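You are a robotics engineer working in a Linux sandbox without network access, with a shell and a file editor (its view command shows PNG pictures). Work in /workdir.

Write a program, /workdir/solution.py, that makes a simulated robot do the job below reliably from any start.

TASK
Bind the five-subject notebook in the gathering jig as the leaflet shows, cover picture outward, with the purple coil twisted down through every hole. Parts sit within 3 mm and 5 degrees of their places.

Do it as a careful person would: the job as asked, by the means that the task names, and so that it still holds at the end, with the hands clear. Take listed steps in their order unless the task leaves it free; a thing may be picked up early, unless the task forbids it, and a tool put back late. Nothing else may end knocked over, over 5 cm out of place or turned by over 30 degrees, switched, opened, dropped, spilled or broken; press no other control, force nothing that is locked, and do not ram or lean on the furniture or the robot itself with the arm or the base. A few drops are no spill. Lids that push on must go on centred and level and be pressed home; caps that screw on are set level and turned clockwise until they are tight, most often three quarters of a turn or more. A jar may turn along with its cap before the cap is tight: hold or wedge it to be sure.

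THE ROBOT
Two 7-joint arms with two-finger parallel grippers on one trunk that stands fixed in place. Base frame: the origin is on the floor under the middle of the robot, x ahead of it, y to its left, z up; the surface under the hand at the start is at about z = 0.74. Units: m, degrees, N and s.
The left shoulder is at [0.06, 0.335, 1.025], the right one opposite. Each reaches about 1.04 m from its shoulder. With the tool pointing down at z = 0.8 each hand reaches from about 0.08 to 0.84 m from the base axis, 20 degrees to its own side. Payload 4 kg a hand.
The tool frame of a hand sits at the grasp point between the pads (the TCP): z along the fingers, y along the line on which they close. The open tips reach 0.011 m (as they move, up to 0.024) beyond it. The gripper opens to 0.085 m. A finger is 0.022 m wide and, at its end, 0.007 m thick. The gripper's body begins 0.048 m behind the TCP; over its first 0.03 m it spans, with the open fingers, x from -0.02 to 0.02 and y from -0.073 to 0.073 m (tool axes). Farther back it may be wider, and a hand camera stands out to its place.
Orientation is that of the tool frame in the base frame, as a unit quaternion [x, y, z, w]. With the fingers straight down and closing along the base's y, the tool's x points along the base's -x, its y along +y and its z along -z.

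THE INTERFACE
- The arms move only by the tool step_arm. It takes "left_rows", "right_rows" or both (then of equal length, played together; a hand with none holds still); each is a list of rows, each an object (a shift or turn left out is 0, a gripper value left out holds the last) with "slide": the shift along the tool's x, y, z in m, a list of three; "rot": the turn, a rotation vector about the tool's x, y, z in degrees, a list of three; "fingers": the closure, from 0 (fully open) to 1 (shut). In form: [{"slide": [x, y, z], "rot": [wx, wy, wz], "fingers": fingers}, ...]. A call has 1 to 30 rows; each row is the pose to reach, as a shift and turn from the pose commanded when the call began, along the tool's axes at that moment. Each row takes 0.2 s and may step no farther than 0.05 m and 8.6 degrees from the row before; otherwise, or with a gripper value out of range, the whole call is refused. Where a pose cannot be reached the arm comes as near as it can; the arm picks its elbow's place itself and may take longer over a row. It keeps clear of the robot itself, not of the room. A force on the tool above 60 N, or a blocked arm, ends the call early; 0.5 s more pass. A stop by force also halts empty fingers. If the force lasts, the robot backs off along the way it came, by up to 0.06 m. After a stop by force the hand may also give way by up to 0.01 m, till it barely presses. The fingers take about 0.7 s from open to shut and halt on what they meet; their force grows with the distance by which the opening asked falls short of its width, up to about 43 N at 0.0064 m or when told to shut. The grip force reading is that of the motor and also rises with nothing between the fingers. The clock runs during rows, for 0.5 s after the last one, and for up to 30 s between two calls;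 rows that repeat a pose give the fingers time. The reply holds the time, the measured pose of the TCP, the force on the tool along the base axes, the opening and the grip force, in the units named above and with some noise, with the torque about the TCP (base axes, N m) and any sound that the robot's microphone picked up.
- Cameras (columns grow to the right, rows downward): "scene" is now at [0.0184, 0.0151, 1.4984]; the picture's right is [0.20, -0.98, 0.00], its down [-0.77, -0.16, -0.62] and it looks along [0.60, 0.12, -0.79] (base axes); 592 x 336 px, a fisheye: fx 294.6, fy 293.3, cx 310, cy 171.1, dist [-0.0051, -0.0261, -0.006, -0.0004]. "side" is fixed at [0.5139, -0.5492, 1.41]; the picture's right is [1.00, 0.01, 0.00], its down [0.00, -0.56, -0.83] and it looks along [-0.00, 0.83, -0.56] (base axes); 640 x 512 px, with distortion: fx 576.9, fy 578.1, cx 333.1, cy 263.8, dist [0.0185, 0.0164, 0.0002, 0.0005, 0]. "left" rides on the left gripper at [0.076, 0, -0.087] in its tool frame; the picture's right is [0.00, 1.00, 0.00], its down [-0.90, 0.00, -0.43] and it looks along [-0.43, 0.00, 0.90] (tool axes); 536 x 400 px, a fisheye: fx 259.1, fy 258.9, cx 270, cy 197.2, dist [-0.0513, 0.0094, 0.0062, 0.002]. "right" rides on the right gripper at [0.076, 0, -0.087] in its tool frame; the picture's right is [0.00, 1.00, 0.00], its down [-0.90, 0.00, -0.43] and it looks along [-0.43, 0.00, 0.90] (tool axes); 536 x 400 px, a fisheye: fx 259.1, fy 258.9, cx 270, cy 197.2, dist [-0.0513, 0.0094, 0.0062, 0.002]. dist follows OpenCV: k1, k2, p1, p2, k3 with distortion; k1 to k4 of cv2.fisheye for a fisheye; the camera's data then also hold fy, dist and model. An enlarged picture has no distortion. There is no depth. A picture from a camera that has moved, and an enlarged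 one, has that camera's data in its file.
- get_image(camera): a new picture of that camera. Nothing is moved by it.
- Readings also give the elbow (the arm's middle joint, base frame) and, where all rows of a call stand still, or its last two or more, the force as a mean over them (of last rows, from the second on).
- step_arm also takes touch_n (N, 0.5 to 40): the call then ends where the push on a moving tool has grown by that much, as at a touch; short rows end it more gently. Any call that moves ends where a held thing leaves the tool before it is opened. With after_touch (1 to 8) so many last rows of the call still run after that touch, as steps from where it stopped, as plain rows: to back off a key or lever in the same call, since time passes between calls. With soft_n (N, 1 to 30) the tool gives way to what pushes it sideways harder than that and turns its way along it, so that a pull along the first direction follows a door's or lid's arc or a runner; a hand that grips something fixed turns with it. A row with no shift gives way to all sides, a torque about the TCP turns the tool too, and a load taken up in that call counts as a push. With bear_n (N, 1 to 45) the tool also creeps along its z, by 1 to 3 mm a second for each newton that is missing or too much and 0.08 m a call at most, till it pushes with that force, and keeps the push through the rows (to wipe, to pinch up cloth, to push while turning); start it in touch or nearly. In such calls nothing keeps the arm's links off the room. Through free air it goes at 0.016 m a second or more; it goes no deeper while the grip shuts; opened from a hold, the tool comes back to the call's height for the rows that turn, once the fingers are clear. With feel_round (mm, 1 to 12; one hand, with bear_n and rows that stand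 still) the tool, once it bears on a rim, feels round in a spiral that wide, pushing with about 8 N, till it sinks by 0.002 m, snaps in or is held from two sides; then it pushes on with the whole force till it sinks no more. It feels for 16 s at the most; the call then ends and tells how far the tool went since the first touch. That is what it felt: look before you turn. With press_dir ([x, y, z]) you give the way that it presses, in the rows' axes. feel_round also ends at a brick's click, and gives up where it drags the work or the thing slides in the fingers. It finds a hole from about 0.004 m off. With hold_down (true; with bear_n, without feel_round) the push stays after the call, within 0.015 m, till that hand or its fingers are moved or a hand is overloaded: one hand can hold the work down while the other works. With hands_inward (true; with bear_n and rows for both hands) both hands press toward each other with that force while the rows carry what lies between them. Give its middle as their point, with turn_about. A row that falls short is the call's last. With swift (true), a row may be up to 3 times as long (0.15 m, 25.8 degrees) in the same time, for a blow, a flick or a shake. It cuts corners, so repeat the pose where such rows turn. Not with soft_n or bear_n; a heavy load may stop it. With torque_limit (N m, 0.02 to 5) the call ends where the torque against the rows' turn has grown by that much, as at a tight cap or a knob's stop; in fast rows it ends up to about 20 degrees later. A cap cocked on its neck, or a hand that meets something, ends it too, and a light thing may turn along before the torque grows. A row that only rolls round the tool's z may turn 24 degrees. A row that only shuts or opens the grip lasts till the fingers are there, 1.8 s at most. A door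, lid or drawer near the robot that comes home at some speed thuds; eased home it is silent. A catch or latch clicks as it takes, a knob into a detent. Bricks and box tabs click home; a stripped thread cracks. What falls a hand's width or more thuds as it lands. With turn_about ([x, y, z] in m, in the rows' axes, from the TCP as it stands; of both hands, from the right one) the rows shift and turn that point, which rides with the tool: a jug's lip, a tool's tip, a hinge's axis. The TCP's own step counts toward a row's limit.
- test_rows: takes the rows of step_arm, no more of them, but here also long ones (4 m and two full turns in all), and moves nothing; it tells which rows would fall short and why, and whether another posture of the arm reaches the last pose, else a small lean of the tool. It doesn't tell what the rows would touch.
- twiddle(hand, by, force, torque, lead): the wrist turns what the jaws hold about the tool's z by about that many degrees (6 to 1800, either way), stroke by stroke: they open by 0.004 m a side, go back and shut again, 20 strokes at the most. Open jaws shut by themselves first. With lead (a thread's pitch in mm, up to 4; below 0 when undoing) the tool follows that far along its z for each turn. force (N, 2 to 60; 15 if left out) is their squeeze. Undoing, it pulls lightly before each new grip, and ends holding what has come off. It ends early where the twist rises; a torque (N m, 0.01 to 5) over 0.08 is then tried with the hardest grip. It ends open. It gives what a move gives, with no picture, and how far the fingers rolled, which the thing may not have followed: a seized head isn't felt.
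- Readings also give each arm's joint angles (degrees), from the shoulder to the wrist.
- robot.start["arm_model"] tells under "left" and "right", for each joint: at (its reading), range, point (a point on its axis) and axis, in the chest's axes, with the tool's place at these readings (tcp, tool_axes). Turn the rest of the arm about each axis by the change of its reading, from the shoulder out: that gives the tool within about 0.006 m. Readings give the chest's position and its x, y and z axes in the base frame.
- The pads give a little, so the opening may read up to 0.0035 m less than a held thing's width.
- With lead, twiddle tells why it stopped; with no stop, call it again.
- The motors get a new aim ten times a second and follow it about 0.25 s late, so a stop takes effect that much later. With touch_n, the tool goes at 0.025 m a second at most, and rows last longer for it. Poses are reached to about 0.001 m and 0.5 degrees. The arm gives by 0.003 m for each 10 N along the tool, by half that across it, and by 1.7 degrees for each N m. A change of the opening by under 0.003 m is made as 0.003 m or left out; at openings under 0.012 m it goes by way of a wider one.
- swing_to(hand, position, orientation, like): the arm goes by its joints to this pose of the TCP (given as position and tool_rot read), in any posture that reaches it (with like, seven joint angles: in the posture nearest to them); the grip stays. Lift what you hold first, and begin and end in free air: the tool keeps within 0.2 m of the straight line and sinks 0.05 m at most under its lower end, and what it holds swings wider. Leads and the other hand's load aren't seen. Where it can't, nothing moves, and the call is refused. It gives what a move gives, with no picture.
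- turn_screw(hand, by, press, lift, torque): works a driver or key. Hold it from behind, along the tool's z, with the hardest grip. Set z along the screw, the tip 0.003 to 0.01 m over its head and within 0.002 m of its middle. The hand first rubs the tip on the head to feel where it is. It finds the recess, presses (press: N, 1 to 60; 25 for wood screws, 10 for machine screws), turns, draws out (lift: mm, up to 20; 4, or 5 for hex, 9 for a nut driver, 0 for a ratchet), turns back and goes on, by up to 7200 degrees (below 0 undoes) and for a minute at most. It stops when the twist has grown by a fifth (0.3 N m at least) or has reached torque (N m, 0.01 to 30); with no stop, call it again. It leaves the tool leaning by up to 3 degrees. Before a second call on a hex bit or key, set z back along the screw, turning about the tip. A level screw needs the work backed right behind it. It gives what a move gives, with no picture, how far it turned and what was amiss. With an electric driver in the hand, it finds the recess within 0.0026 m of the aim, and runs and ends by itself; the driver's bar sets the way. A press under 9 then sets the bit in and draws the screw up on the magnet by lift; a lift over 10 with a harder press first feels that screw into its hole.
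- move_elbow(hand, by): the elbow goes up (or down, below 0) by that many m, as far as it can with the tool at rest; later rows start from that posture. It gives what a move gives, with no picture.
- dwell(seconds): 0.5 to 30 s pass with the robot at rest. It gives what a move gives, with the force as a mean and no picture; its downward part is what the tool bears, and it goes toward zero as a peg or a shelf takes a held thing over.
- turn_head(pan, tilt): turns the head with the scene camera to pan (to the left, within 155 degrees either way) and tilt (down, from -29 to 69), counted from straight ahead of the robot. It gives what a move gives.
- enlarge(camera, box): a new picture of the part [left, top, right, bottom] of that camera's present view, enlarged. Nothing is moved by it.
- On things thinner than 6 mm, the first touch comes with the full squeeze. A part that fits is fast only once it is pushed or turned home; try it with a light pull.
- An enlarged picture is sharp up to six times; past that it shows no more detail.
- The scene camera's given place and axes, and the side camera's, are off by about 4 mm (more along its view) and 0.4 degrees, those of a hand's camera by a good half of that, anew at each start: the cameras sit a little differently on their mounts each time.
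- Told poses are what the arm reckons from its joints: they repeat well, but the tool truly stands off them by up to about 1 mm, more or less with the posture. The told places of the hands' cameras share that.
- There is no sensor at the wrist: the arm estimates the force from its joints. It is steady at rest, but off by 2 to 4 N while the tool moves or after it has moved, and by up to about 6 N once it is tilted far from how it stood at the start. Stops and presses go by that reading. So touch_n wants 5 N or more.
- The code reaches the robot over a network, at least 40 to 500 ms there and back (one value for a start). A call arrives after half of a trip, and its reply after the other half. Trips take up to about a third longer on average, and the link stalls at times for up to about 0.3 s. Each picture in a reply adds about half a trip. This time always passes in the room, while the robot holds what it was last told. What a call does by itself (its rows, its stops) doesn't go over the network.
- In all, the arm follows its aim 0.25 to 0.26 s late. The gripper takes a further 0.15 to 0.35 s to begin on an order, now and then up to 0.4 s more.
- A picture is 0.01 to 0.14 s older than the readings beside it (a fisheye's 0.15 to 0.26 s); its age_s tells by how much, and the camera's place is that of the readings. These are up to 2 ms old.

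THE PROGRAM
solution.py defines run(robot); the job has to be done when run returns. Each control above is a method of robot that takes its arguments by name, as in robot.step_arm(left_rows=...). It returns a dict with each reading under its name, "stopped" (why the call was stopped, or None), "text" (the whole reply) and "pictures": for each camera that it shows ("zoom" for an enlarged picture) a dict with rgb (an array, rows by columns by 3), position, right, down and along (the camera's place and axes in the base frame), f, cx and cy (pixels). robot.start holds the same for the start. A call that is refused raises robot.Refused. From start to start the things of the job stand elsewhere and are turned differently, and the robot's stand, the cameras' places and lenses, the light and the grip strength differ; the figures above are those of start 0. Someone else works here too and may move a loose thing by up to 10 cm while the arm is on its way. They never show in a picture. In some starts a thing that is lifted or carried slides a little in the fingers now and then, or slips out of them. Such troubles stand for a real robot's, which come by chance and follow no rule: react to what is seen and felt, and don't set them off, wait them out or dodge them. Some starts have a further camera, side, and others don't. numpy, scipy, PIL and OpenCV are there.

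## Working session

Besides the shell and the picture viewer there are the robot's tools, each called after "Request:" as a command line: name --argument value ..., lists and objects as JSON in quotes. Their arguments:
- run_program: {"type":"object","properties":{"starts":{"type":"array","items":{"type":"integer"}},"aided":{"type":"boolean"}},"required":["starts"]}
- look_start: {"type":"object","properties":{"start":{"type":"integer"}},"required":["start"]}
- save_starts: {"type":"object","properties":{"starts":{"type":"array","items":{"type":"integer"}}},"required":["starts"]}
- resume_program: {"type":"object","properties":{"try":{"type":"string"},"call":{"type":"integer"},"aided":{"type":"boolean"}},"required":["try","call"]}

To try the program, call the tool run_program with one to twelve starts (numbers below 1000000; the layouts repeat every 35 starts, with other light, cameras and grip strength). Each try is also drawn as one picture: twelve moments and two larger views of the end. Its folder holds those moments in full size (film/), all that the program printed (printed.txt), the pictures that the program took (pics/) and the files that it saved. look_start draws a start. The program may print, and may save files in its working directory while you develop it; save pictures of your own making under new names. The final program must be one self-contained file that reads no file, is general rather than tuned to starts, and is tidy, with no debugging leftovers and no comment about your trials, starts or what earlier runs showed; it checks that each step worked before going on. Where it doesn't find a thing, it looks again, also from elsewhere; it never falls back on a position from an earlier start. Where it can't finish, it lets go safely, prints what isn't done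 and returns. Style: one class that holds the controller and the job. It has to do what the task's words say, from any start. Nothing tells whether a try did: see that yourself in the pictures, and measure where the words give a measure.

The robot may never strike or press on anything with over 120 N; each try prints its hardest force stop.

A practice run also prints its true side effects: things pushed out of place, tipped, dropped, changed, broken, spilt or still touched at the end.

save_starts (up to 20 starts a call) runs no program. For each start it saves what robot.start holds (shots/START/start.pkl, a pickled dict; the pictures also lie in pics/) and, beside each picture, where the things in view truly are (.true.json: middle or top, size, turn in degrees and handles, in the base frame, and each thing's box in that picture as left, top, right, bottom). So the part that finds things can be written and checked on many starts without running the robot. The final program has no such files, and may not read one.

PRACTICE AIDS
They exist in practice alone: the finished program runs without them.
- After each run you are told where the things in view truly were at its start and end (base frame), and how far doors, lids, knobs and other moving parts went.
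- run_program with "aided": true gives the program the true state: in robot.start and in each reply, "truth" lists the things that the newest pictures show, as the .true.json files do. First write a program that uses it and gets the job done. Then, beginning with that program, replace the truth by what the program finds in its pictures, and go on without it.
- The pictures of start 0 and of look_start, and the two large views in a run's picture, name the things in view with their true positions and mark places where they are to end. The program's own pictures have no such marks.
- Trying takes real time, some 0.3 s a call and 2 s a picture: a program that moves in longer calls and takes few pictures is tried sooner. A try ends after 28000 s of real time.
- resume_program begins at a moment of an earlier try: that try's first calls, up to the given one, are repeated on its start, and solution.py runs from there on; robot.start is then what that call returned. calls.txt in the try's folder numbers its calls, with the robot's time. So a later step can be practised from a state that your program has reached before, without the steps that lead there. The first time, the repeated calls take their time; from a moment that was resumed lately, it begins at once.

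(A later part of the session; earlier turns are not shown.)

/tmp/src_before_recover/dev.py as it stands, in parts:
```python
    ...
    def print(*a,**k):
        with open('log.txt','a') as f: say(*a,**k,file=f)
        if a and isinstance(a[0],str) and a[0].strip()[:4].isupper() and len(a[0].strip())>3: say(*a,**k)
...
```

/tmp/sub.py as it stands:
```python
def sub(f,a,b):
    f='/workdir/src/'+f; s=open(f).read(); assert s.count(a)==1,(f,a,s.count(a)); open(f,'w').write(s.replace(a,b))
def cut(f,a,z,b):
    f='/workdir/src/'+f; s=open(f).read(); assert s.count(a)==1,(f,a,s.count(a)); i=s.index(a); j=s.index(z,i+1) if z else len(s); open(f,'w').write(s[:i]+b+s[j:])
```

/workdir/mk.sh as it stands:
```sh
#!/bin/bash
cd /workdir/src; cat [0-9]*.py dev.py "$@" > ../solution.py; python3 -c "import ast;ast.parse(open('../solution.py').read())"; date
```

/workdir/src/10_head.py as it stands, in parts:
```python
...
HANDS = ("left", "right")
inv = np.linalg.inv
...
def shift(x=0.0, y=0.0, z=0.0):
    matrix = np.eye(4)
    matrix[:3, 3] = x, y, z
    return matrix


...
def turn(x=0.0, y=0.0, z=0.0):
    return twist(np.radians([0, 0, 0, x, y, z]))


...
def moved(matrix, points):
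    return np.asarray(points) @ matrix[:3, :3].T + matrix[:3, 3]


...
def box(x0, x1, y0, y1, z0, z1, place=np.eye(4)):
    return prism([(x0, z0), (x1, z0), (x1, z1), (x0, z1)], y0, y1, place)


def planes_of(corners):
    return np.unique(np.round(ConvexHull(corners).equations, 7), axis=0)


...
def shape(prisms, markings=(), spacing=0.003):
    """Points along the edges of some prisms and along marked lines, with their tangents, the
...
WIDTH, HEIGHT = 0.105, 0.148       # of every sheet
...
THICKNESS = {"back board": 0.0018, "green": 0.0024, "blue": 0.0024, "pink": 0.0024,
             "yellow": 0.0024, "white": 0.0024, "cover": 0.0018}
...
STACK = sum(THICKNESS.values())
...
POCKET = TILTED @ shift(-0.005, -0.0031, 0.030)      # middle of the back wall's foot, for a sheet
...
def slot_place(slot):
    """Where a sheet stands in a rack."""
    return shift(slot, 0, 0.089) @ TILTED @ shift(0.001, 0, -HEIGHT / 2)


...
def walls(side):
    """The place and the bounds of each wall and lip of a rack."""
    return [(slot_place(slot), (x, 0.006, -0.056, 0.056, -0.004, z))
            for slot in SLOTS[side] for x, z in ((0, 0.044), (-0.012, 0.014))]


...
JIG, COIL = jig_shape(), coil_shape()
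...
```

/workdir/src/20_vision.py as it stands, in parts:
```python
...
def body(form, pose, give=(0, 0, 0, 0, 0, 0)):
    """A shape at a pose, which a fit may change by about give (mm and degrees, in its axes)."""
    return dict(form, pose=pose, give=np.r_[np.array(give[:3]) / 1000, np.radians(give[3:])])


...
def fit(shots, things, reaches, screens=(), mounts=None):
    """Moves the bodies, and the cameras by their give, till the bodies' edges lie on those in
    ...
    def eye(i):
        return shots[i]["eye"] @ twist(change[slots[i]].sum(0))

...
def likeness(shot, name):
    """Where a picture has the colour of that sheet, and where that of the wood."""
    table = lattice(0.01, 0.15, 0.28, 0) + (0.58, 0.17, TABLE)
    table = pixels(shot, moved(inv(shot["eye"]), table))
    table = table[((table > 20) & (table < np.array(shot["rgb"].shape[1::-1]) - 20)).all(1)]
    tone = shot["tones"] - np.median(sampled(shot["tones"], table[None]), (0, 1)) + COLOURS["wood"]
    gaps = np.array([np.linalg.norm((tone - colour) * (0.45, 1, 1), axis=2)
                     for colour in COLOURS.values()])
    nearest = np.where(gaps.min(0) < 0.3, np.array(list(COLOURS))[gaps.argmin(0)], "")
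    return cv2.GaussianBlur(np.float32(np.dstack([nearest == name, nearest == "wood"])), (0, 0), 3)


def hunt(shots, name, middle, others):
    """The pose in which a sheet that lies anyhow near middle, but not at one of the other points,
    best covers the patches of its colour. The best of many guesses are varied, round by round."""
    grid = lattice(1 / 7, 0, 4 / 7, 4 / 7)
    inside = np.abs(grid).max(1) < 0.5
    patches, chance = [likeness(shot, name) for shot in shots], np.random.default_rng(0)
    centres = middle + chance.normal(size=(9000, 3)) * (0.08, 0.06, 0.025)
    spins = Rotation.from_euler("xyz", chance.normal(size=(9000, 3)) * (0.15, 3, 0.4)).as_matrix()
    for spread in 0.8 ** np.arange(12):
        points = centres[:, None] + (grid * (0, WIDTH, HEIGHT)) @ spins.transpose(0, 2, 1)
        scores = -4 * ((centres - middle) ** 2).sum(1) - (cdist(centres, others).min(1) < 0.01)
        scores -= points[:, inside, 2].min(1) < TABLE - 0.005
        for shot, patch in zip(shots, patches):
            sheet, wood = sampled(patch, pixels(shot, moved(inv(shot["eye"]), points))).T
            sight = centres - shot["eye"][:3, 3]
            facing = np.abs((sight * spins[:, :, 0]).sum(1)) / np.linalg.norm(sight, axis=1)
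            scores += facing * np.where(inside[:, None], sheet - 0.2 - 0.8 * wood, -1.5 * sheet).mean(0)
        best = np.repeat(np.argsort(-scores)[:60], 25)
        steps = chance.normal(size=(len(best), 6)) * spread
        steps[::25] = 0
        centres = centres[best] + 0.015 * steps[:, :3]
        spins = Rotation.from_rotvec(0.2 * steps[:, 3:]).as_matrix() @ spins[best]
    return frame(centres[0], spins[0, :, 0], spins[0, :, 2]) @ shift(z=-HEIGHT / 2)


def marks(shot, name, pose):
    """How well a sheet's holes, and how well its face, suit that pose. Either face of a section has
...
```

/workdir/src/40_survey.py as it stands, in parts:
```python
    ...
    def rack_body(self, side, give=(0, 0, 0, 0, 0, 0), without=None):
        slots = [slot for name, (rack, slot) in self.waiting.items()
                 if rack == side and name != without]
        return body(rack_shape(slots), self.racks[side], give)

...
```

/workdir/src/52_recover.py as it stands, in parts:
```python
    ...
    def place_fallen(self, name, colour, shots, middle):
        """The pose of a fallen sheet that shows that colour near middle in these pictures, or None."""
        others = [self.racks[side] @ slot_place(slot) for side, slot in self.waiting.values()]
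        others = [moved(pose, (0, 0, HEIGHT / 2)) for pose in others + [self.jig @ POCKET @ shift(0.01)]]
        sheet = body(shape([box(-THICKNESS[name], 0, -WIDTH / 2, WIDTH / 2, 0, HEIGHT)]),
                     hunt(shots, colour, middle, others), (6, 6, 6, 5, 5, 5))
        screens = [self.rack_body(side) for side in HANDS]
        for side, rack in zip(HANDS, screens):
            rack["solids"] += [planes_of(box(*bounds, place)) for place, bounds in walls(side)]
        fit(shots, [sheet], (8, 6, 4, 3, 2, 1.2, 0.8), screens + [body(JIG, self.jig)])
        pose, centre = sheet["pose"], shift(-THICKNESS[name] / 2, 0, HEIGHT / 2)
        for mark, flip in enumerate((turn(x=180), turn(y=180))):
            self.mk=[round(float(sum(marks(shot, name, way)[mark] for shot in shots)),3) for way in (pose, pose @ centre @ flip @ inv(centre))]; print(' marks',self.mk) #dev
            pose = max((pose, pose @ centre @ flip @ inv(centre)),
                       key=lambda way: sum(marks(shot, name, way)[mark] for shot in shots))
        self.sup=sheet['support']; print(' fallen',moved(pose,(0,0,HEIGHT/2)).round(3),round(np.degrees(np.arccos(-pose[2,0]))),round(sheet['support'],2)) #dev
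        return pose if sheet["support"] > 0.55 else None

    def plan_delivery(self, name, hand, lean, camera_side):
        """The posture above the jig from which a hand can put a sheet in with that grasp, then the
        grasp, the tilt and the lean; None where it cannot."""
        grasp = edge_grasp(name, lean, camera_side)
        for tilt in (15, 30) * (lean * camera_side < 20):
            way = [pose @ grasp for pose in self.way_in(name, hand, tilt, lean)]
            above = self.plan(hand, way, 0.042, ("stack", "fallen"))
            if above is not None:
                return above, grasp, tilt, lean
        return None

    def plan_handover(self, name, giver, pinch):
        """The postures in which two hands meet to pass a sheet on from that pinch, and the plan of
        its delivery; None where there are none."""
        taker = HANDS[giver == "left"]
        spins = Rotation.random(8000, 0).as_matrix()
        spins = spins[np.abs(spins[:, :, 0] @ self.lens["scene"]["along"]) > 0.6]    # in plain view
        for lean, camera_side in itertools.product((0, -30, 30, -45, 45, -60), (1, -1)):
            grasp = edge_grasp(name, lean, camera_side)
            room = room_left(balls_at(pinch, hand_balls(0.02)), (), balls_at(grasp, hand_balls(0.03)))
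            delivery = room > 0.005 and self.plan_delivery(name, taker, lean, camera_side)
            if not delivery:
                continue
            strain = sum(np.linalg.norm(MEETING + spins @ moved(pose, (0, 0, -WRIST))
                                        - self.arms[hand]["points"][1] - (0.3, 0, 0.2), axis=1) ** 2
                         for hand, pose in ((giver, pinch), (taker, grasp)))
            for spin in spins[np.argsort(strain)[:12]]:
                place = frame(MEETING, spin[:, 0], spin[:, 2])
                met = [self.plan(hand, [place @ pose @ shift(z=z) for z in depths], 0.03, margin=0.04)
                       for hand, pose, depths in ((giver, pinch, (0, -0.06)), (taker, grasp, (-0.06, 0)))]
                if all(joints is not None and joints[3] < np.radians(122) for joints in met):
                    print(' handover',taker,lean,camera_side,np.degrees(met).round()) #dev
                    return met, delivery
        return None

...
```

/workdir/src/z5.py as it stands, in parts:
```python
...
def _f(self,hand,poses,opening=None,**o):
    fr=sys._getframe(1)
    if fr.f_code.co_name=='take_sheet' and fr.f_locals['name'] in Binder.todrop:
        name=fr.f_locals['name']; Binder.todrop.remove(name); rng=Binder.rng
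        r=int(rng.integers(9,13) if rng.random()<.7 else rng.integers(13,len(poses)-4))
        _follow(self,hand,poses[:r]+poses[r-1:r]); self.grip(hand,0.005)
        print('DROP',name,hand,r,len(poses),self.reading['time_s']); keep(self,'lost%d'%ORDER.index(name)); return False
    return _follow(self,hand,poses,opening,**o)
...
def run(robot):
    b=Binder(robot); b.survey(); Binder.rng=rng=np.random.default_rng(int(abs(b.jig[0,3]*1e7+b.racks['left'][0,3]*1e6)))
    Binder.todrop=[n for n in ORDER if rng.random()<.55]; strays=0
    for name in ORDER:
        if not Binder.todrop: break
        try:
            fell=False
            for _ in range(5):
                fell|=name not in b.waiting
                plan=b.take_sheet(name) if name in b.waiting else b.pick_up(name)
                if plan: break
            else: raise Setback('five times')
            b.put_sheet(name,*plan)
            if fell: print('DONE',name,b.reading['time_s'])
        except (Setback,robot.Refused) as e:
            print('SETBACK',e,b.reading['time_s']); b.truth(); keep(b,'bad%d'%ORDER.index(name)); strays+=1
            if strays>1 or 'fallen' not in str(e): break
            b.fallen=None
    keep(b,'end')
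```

View /workdir/v/a.png

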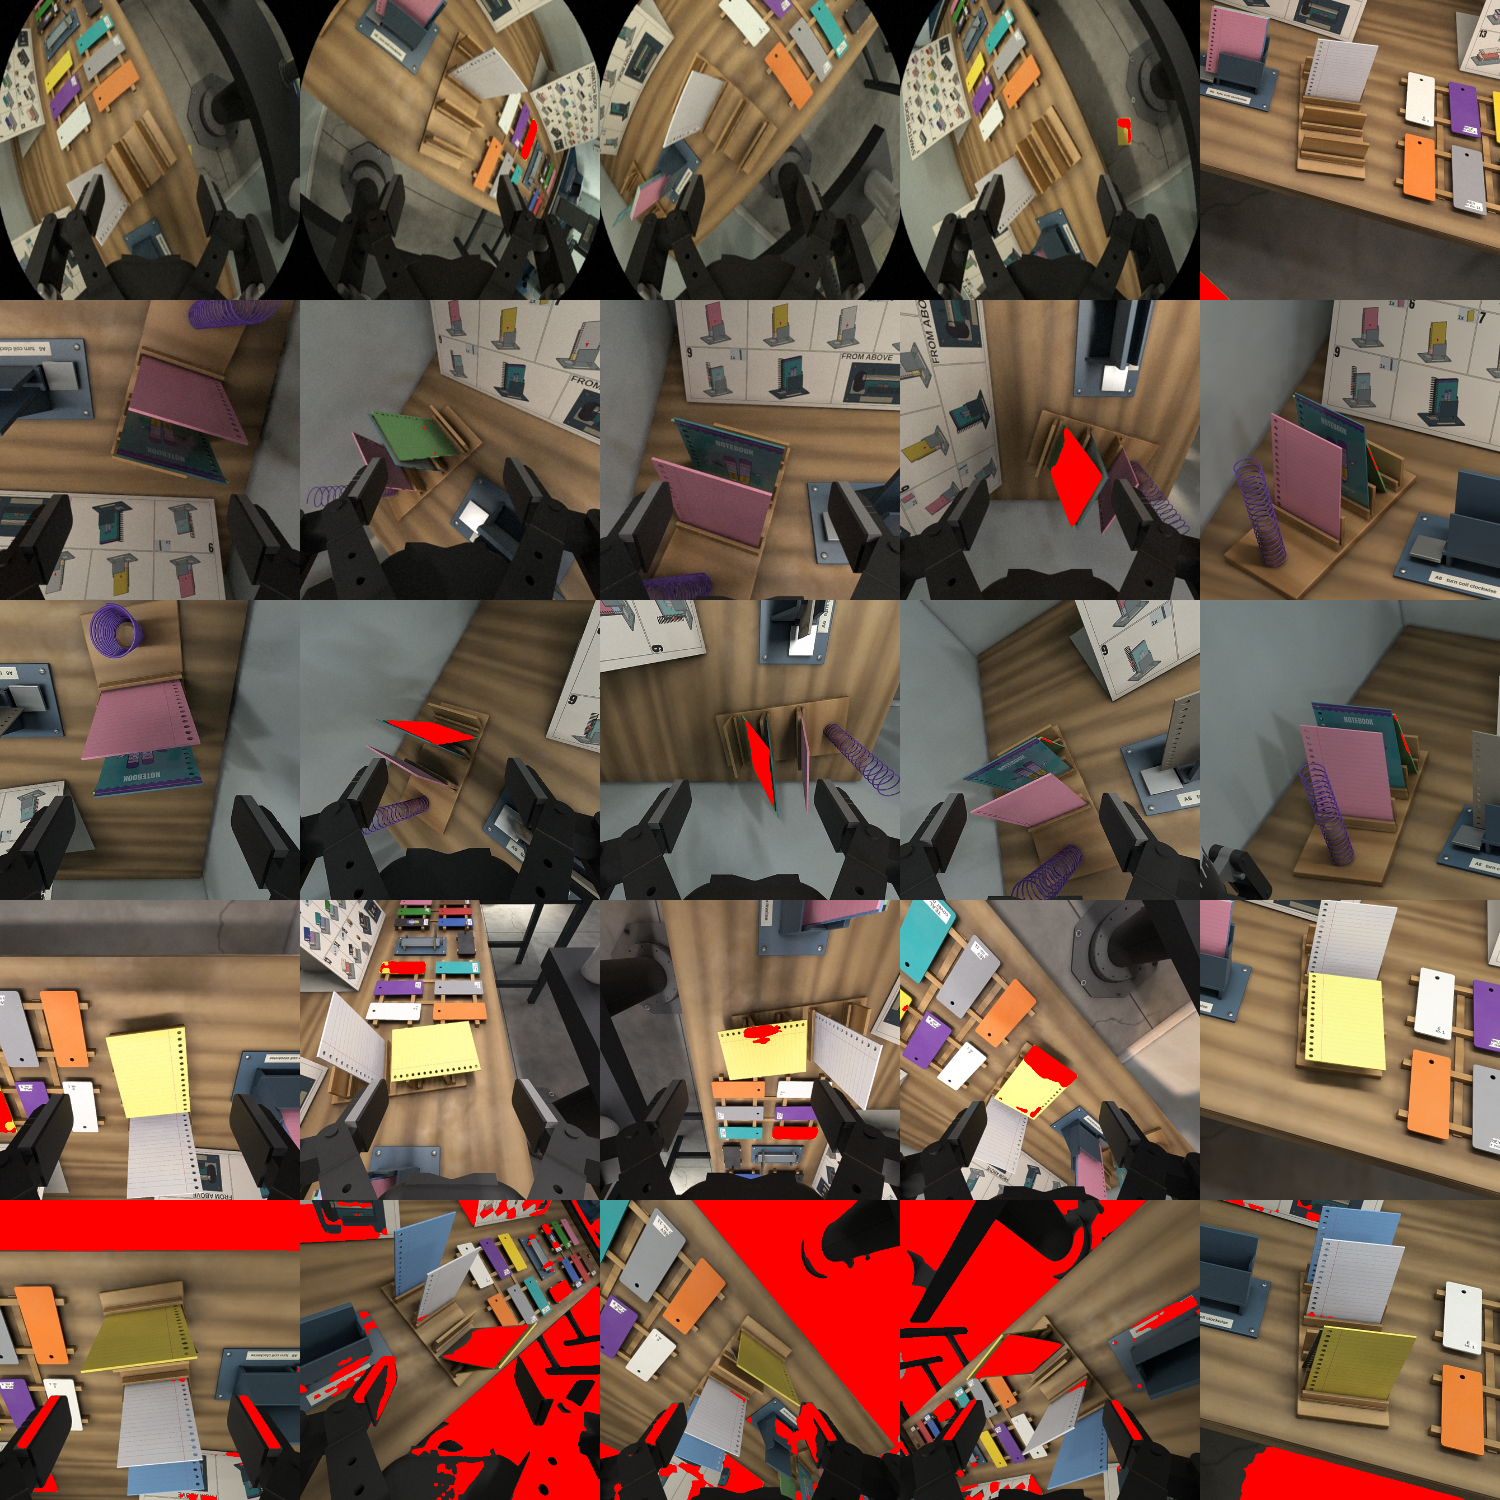

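```bash
cd /workdir; cat > /tmp/e5.py <<'EOF'
exec(open('/tmp/sub.py').read())
sub('20_vision.py','gaps.min(0) < 0.3','gaps.min(0) < 0.5')
sub('20_vision.py','(cdist(centres, others).min(1) < 0.01)','taken(centres, spins[:, :, 0], others)')
sub('20_vision.py','''def hunt(shots, name, middle, others):
    """The pose in which a sheet that lies anyhow near middle, but not at one of the other points,
''','''def taken(centres, normals, others):
    """Which of these places of a sheet are those of the sheets in the other poses."""
    near = cdist(centres, [moved(pose, (0, 0, HEIGHT / 2)) for pose in others]) < 0.02
    return (near & (np.abs(normals @ np.array(others)[:, :3, 0].T) > 0.98)).any(1)


def hunt(shots, name, middle, others):
    """The pose in which a sheet that lies anyhow near middle, but not where the others stand,
''')
cut('52_recover.py','        others = [self.racks[side] @','    def plan_delivery','''        others = [self.racks[side] @ slot_place(slot) for side, slot in self.waiting.values()]
        others.append(self.jig @ POCKET @ shift(-STACK / 2))
        sheet = body(shape([box(-THICKNESS[name], 0, -WIDTH / 2, WIDTH / 2, 0, HEIGHT)]),
                     hunt(shots, colour, middle, others), (6, 6, 6, 5, 5, 5))
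        screens = [self.rack_body(side) for side in HANDS]
        for side, rack in zip(HANDS, screens):
            rack["solids"] += [planes_of(box(*bounds, place)) for place, bounds in walls(side)]
        fit(shots, [sheet], (8, 6, 4, 3, 2, 1.2, 0.8), screens + [body(JIG, self.jig)])
        centre = shift(-THICKNESS[name] / 2, 0, HEIGHT / 2)
        poses = [sheet["pose"] @ centre @ turn(*flip) @ inv(centre) for flip in 180 * np.eye(4, 3)]
        holes, faces = np.sum([[marks(shot, name, pose) for pose in poses] for shot in shots], 0).T
        pose = poses[np.where(holes > 0.25 * holes.max(), faces, -np.inf).argmax()]
        middle = moved(pose, [(0, 0, HEIGHT / 2)])
        print(' marks',holes.round(2),faces.round(2)); print(' fallen',middle.round(3)[0],round(np.degrees(np.arccos(-pose[2,0]))),round(sheet['support'],2)) #dev
        seen = sheet["support"] > 0.45 and holes.max() > max(0.03, 5 * holes.min())
        return pose if seen and not taken(middle, [pose[:3, 0]], others) else None

''')
sub('52_recover.py','for tilt in (15, 30) * (lean * camera_side < 20):','for tilt in (15, 30) if lean * camera_side < 20 else ():')
EOF
python3 /tmp/e5.py; ./mk.sh z5.py
export OMP_NUM_THREADS=1 OPENBLAS_NUM_THREADS=1; (python3 tools/g2.py 0 > /tmp/g0.txt 2>&1 & python3 tools/g2.py 1 > /tmp/g1.txt 2>&1; wait); sort /tmp/g0.txt /tmp/g1.txt | cut -c1-150
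```

```text
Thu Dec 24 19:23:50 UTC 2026
175ba 129 try0 LOST [0.01 0.01 0.01 0.01] [0. 0. 0. 0.]  87 0.14 1+0s
175gr 97 try0 e2 [0.01 0.05 0.01 0.05] [0.01 0.01 0.01 0.01]  97 0.65 options 8 NONE 1+1s
176co 20 try0 e4 [0.02 0.71 0.02 0.71] [ 2.06 -2.06 -2.06 2.06]  20 0.9 options 73 NONE 2+1s
176wh 180 try0 e3 [0. 0.7 0. 0.71] [0.08 0.08 0. 0. ]  180 0.87 options 495 pinch right 3.5 (-60, 1) [-30. 0. 0.] [-0.001 0. 0.13 ] [ 0.6 0.63 -0.49] 
177bl 30 try0 e2 [0.01 0.24 0. 0.24] [0.01 0.01 0.04 0.04]  30 0.86 options 92 NONE 1+51s
177pi 128 try0 e2 [0.01 0.16 0.01 0.16] [0.01 0.01 0.02 0.02]  129 0.78 options 281 pinch right -18.0 False [ 0. -0. -0.] [-0.001 -0.034 0.111] [0.11 
178co 29 try0 e2 [0.01 0.23 0.01 0.23] [-1.77 1.78 1.78 -1.77]  28 0.71 options 110 pinch left 13.6 False [20. 0. 0.] [-0.001 0.034 0.018] [ 0.67 -0.0
178wh 172 try0 e2 [0. 0.57 0. 0.57] [0. 0. 0.08 0.08]  172 0.95 options 0 NONE 2+1s
179co 129 try1 e1 [0.01 0.39 0.01 0.39] [ 0.55 -0.55 -0.55 0.55]  129 0.9 options 287 pinch right -18.0 False [0. 0. 0.] [-0.001 -0.034 0.111] [0.31 0
179wh 0 try0 e1 [0. 0.61 0. 0.61] [0. 0. 0.07 0.07]  0 0.81 options 207 pinch right 12.0 False [30. 0. -0.] [-0.001 -0.034 0.018] [ 0.24 0.83 -0.51] [
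180ba 112 try0 LOST [0.02 0.08 0.02 0.09] [0.01 0.01 0. 0. ]  88 0.3 1+0s
180gr 38 try0 e2 [0.03 0.27 0.02 0.26] [0.01 0.01 0.04 0.04]  38 0.86 options 101 NONE 1+1s
182bl 112 try0 e5 [0. 0.04 0. 0.03] [0. 0. 0.01 0.01]  112 0.61 options 32 pinch right -2.3 False [-0. 0. 0.] [-0.001 -0.034 0.037] [ 0.08 0.97 -0.24]
182pi 101 try0 e1 [0. 0.05 0. 0.05] [0.01 0.01 0. 0. ]  101 0.77 options 248 pinch right -3.4 False [-0. -0. -0.] [-0.001 -0.034 0.074] [ 0.33 0.81 -0
183co 17 try0 e1 [0.02 0.63 0.02 0.63] [ 2.87 -2.87 -2.88 2.88]  18 0.69 options 25 pinch right 20.1 False [20. -0. -0.] [-0.001 -0.034 0.111] [ 0.19 
183wh 0 try0 e2 [0.01 0.62 0.01 0.61] [0.08 0.08 0. 0. ]  1 0.76 options 238 pinch right 7.7 False [20. -0. -0.] [-0.001 -0.034 0.074] [ 0.18 0.91 -0.
184co 180 try1 e3 [0.01 0.7 0.01 0.7 ] [-0.86 0.86 0.86 -0.86]  180 0.91 options 80 pinch right 4.2 False [-10. -0. -0.] [-0.001 -0.034 0.13 ] [ 0.55 
184wh 180 try0 e4 [0.01 0.71 0.01 0.71] [0.1 0.1 0. 0. ]  180 0.77 options 460 pinch right -0.3 (-60, 1) [-20. -0. 0.] [-0.001 0. 0.13 ] [ 0.34 0.88 -
185co 129 try1 LOST [0.01 0.01 0. 0.01] [ 0.17 -0.18 -0.18 0.17]  89 0.23 5+0s
185ye 180 try0 LOST [0. 0. 0. 0.] [0.01 0.01 0. 0. ]  92 0.18 1+0s
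186bl 31 try0 e3 [0.01 0.22 0.01 0.22] [0. 0. 0.05 0.05]  31 0.8 options 86 pinch left -5.0 False [-10. -0. 0.] [-0.001 0.023 0.018] [ 0.75 0.18 -0.63
186pi 128 try0 e1 [0. 0.17 0. 0.17] [0. 0. 0.02 0.02]  128 0.75 options 368 pinch right -18.0 False [0. 0. 0.] [-0.001 -0.034 0.111] [0.36 0.93 0. ] [
210bl 109 try0 e2 [0. 0.04 0. 0.04] [0.04 0.05 0. 0. ]  109 0.77 options 250 pinch left -10.7 (30, -1) [-10. -0. -0.] [-0.001 0. 0.13 ] [ 0.35 -0.64 -
210gr 4 try0 e5 [0.02 0.53 0.02 0.53] [0.14 0.14 0.01 0.01]  4 0.8 options 0 NONE 1+1s
211ba 3 try1 LOST [0.03 0.3 0.03 0.3 ] [0.16 0.16 0. 0. ]  79 0.61 2+0s
211bl 0 try0 e1062 [0. 0.33 0. 0.33] [0.1 0.1 0. 0. ]  76 0.83 options 583 pinch left -15.0 False [ 0. 0. -0.] [-0.001 0.034 0.093] [ 0.59 -0.25 -0.77
211co 3 try0 e3 [0.03 0.33 0.03 0.34] [-1.56 1.57 1.6 -1.6 ]  6 0.62 options 0 NONE 3+1s
212ba 174 try0 e2 [0.57 0.04 0.58 0.04] [0.01 0.01 0.01 0.01]  174 0.96 options 0 NONE 1+1s
212bl 150 try0 e2 [0. 0.2 0. 0.2] [0. 0. 0.04 0.04]  150 0.68 options 129 pinch right 7.6 False [-10. -0. -0.] [-0.001 -0.034 0.13 ] [ 0.38 0.89 -0.26
212wh 22 try0 e2 [0.03 0.52 0.03 0.51] [0.12 0.12 0.01 0.01]  21 0.81 options 98 pinch right 24.8 False [30. 0. 0.] [-0.001 0.023 0.018] [ 0.07 -0.63 
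213bl 153 try0 e3 [0. 0.18 0. 0.18] [0.02 0.02 0. 0. ]  154 0.78 options 211 pinch right -16.4 (-30, 1) [-10. 0. -0.] [-0.001 0. 0.13 ] [ 0.28 0.9 -0.
213gr 39 try0 e3 [0.03 0.38 0.03 0.39] [0.01 0.01 0.16 0.16]  38 0.76 options 275 pinch left 34.4 False [30. -0. -0.] [-0.001 -0.034 0.13 ] [ 0.01 0.8
214ba 71 try0 e7 [0.04 0.32 0.04 0.31] [0.01 0.01 0.01 0.01]  68 0.51 options 4 pinch left 14.2 False [10. -0. 0.] [-0.001 0.035 0.111] [-0.08 -0.82 -
214gr 106 try1 e6 [0.01 0.1 0.01 0.1 ] [0.01 0.01 0.07 0.06]  106 0.77 options 3 NONE 2+1s
215gr 105 try1 e2 [0.01 0.05 0.01 0.06] [0.01 0.01 0. 0. ]  105 0.75 options 0 NONE 2+1s
215pi 40 try0 e2 [0.01 0.7 0.01 0.7 ] [0.18 0.18 0.01 0.01]  40 0.91 options 9 NONE 1+1s
216bl 14 try0 e2 [0.03 0.63 0.03 0.64] [0.23 0.23 0.01 0.01]  14 0.9 options 48 pinch left 1.4 False [10. -0. 0.] [-0.001 0.034 0.055] [-0.08 -0.97 -0
216pi 33 try0 e3 [0.01 0.68 0.01 0.68] [0.01 0.01 0.14 0.14]  33 0.95 options 23 pinch right 13.9 False [20. -0. -0.] [-0.001 -0.034 0.018] [ 0.05 0.9
216ye 0 try2 LOST [0. 0. 0. 0.] [0. 0. 0. 0.]  69 0.03 2+0s
217ba 106 try2 LOST [0. 0.01 0. 0.01] [0. 0. 0. 0.]  119 0.21 3+0s
217gr 112 try1 e4 [0.02 0.14 0.01 0.14] [0.12 0.11 0.01 0.01]  113 0.87 options 20 pinch right 18.8 False [-20. 0. 0.] [-0.001 -0.034 0.055] [ 0.03 0.
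218bl 0 try0 LOST [0.02 0.24 0.02 0.24] [0.21 0.21 0. 0. ]  79 0.65 1+0s
218pi 33 try0 e4 [0.02 0.62 0.03 0.63] [0.11 0.12 0.01 0.01]  33 0.87 options 0 NONE 1+1s
219ba 66 try0 e12 [0.03 0.32 0.04 0.3 ] [0.01 0.01 0.01 0.01]  64 0.56 options 3 pinch right 28.6 False [30. 0. -0.] [-0.001 -0.034 0.037] [ 0.21 0.88
219gr 110 try1 e1 [0.01 0.16 0.01 0.17] [0.12 0.11 0. 0. ]  110 0.83 options 19 NONE 2+2s
220ba 105 try2 LOST [0.04 0.04 0.04 0.04] [0.01 0.01 0.01 0.01]  29 0.17 3+0s
220bl 17 try0 e8 [0.03 0.4 0.02 0.39] [0.15 0.15 0.01 0.01]  10 0.6 options 28 pinch right 18.6 False [-30. 0. 0.] [-0.001 -0.034 0.074] [-0.01 0.85 -
221ba 2 try0 e2 [0.01 0.63 0.01 0.64] [0.01 0.01 0.01 0.01]  177 0.96 options 0 NONE 1+1s
221pi 33 try0 e2 [0.01 0.65 0.01 0.65] [0.01 0.01 0.1 0.1 ]  33 0.84 options 50 pinch right 3.3 False [-10. -0. 0.] [-0.001 -0.034 0.093] [ 0.45 0.89 
```

```bash
cd /workdir; cat > /tmp/e6.py <<'EOF'
exec(open('/tmp/sub.py').read())
sub('52_recover.py','''        pose = poses[np.where(holes > 0.25 * holes.max(), faces, -np.inf).argmax()]
''','''        faces += 0.005 * np.array(poses)[:, 2, 2]        # where both are alike, its top is up
        pose = poses[np.where(holes > 0.25 * holes.max(), faces, -np.inf).argmax()]
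''')
sub('52_recover.py','np.argsort(strain)[:12]','np.argsort(strain)[:100:5]')
EOF
python3 /tmp/e6.py; export OMP_NUM_THREADS=1 OPENBLAS_NUM_THREADS=1; python3 tools/g2.py 177bl 212bl 212wh 182bl 216pi | cut -c1-250; sed -i 's/if rng.random()<.7 else/if rng.random()<1 else/; s/if rng.random()<.55\]/if rng.random()<.6]/' src/z5.py; ./mk.sh z5.py
```

```text
177bl 30 try0 e2 [0.01 0.24 0. 0.24] [0.01 0.01 0.04 0.04]  30 0.86 options 92 pinch left 18.0 False [-20. -0. -0.] [-0.001 0.034 0.018] [ 0.22 -0.74 -0 1+13s
182bl 112 try0 e5 [0. 0.04 0. 0.03] [-0. -0. 0.02 0.02]  112 0.61 options 32 pinch right -2.3 False [-0. 0. 0.] [-0.001 -0.034 0.037] [ 0.08 0.97 -0.24]  1+1s
212bl 150 try0 e2 [0. 0.2 0. 0.2] [0. 0. 0.05 0.05]  150 0.68 options 129 pinch right -2.4 False [ 0. -0. 0.] [-0.001 -0.034 0.13 ] [ 0.78 0.53 -0.34] [- 1+2s
212wh 22 try0 e2 [0.03 0.52 0.03 0.51] [0.12 0.12 0.01 0.01]  21 0.81 options 98 pinch left 23.5 False [-20. -0. 0.] [-0.001 0.011 0.018] [-0.18 -0.73 - 1+15s
216pi 33 try0 e3 [0.01 0.68 0.01 0.68] [0.01 0.01 0.15 0.15]  33 0.95 options 23 pinch right 13.9 False [20. -0. -0.] [-0.001 -0.034 0.018] [ 0.05 0.96  1+7s
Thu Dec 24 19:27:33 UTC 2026
```

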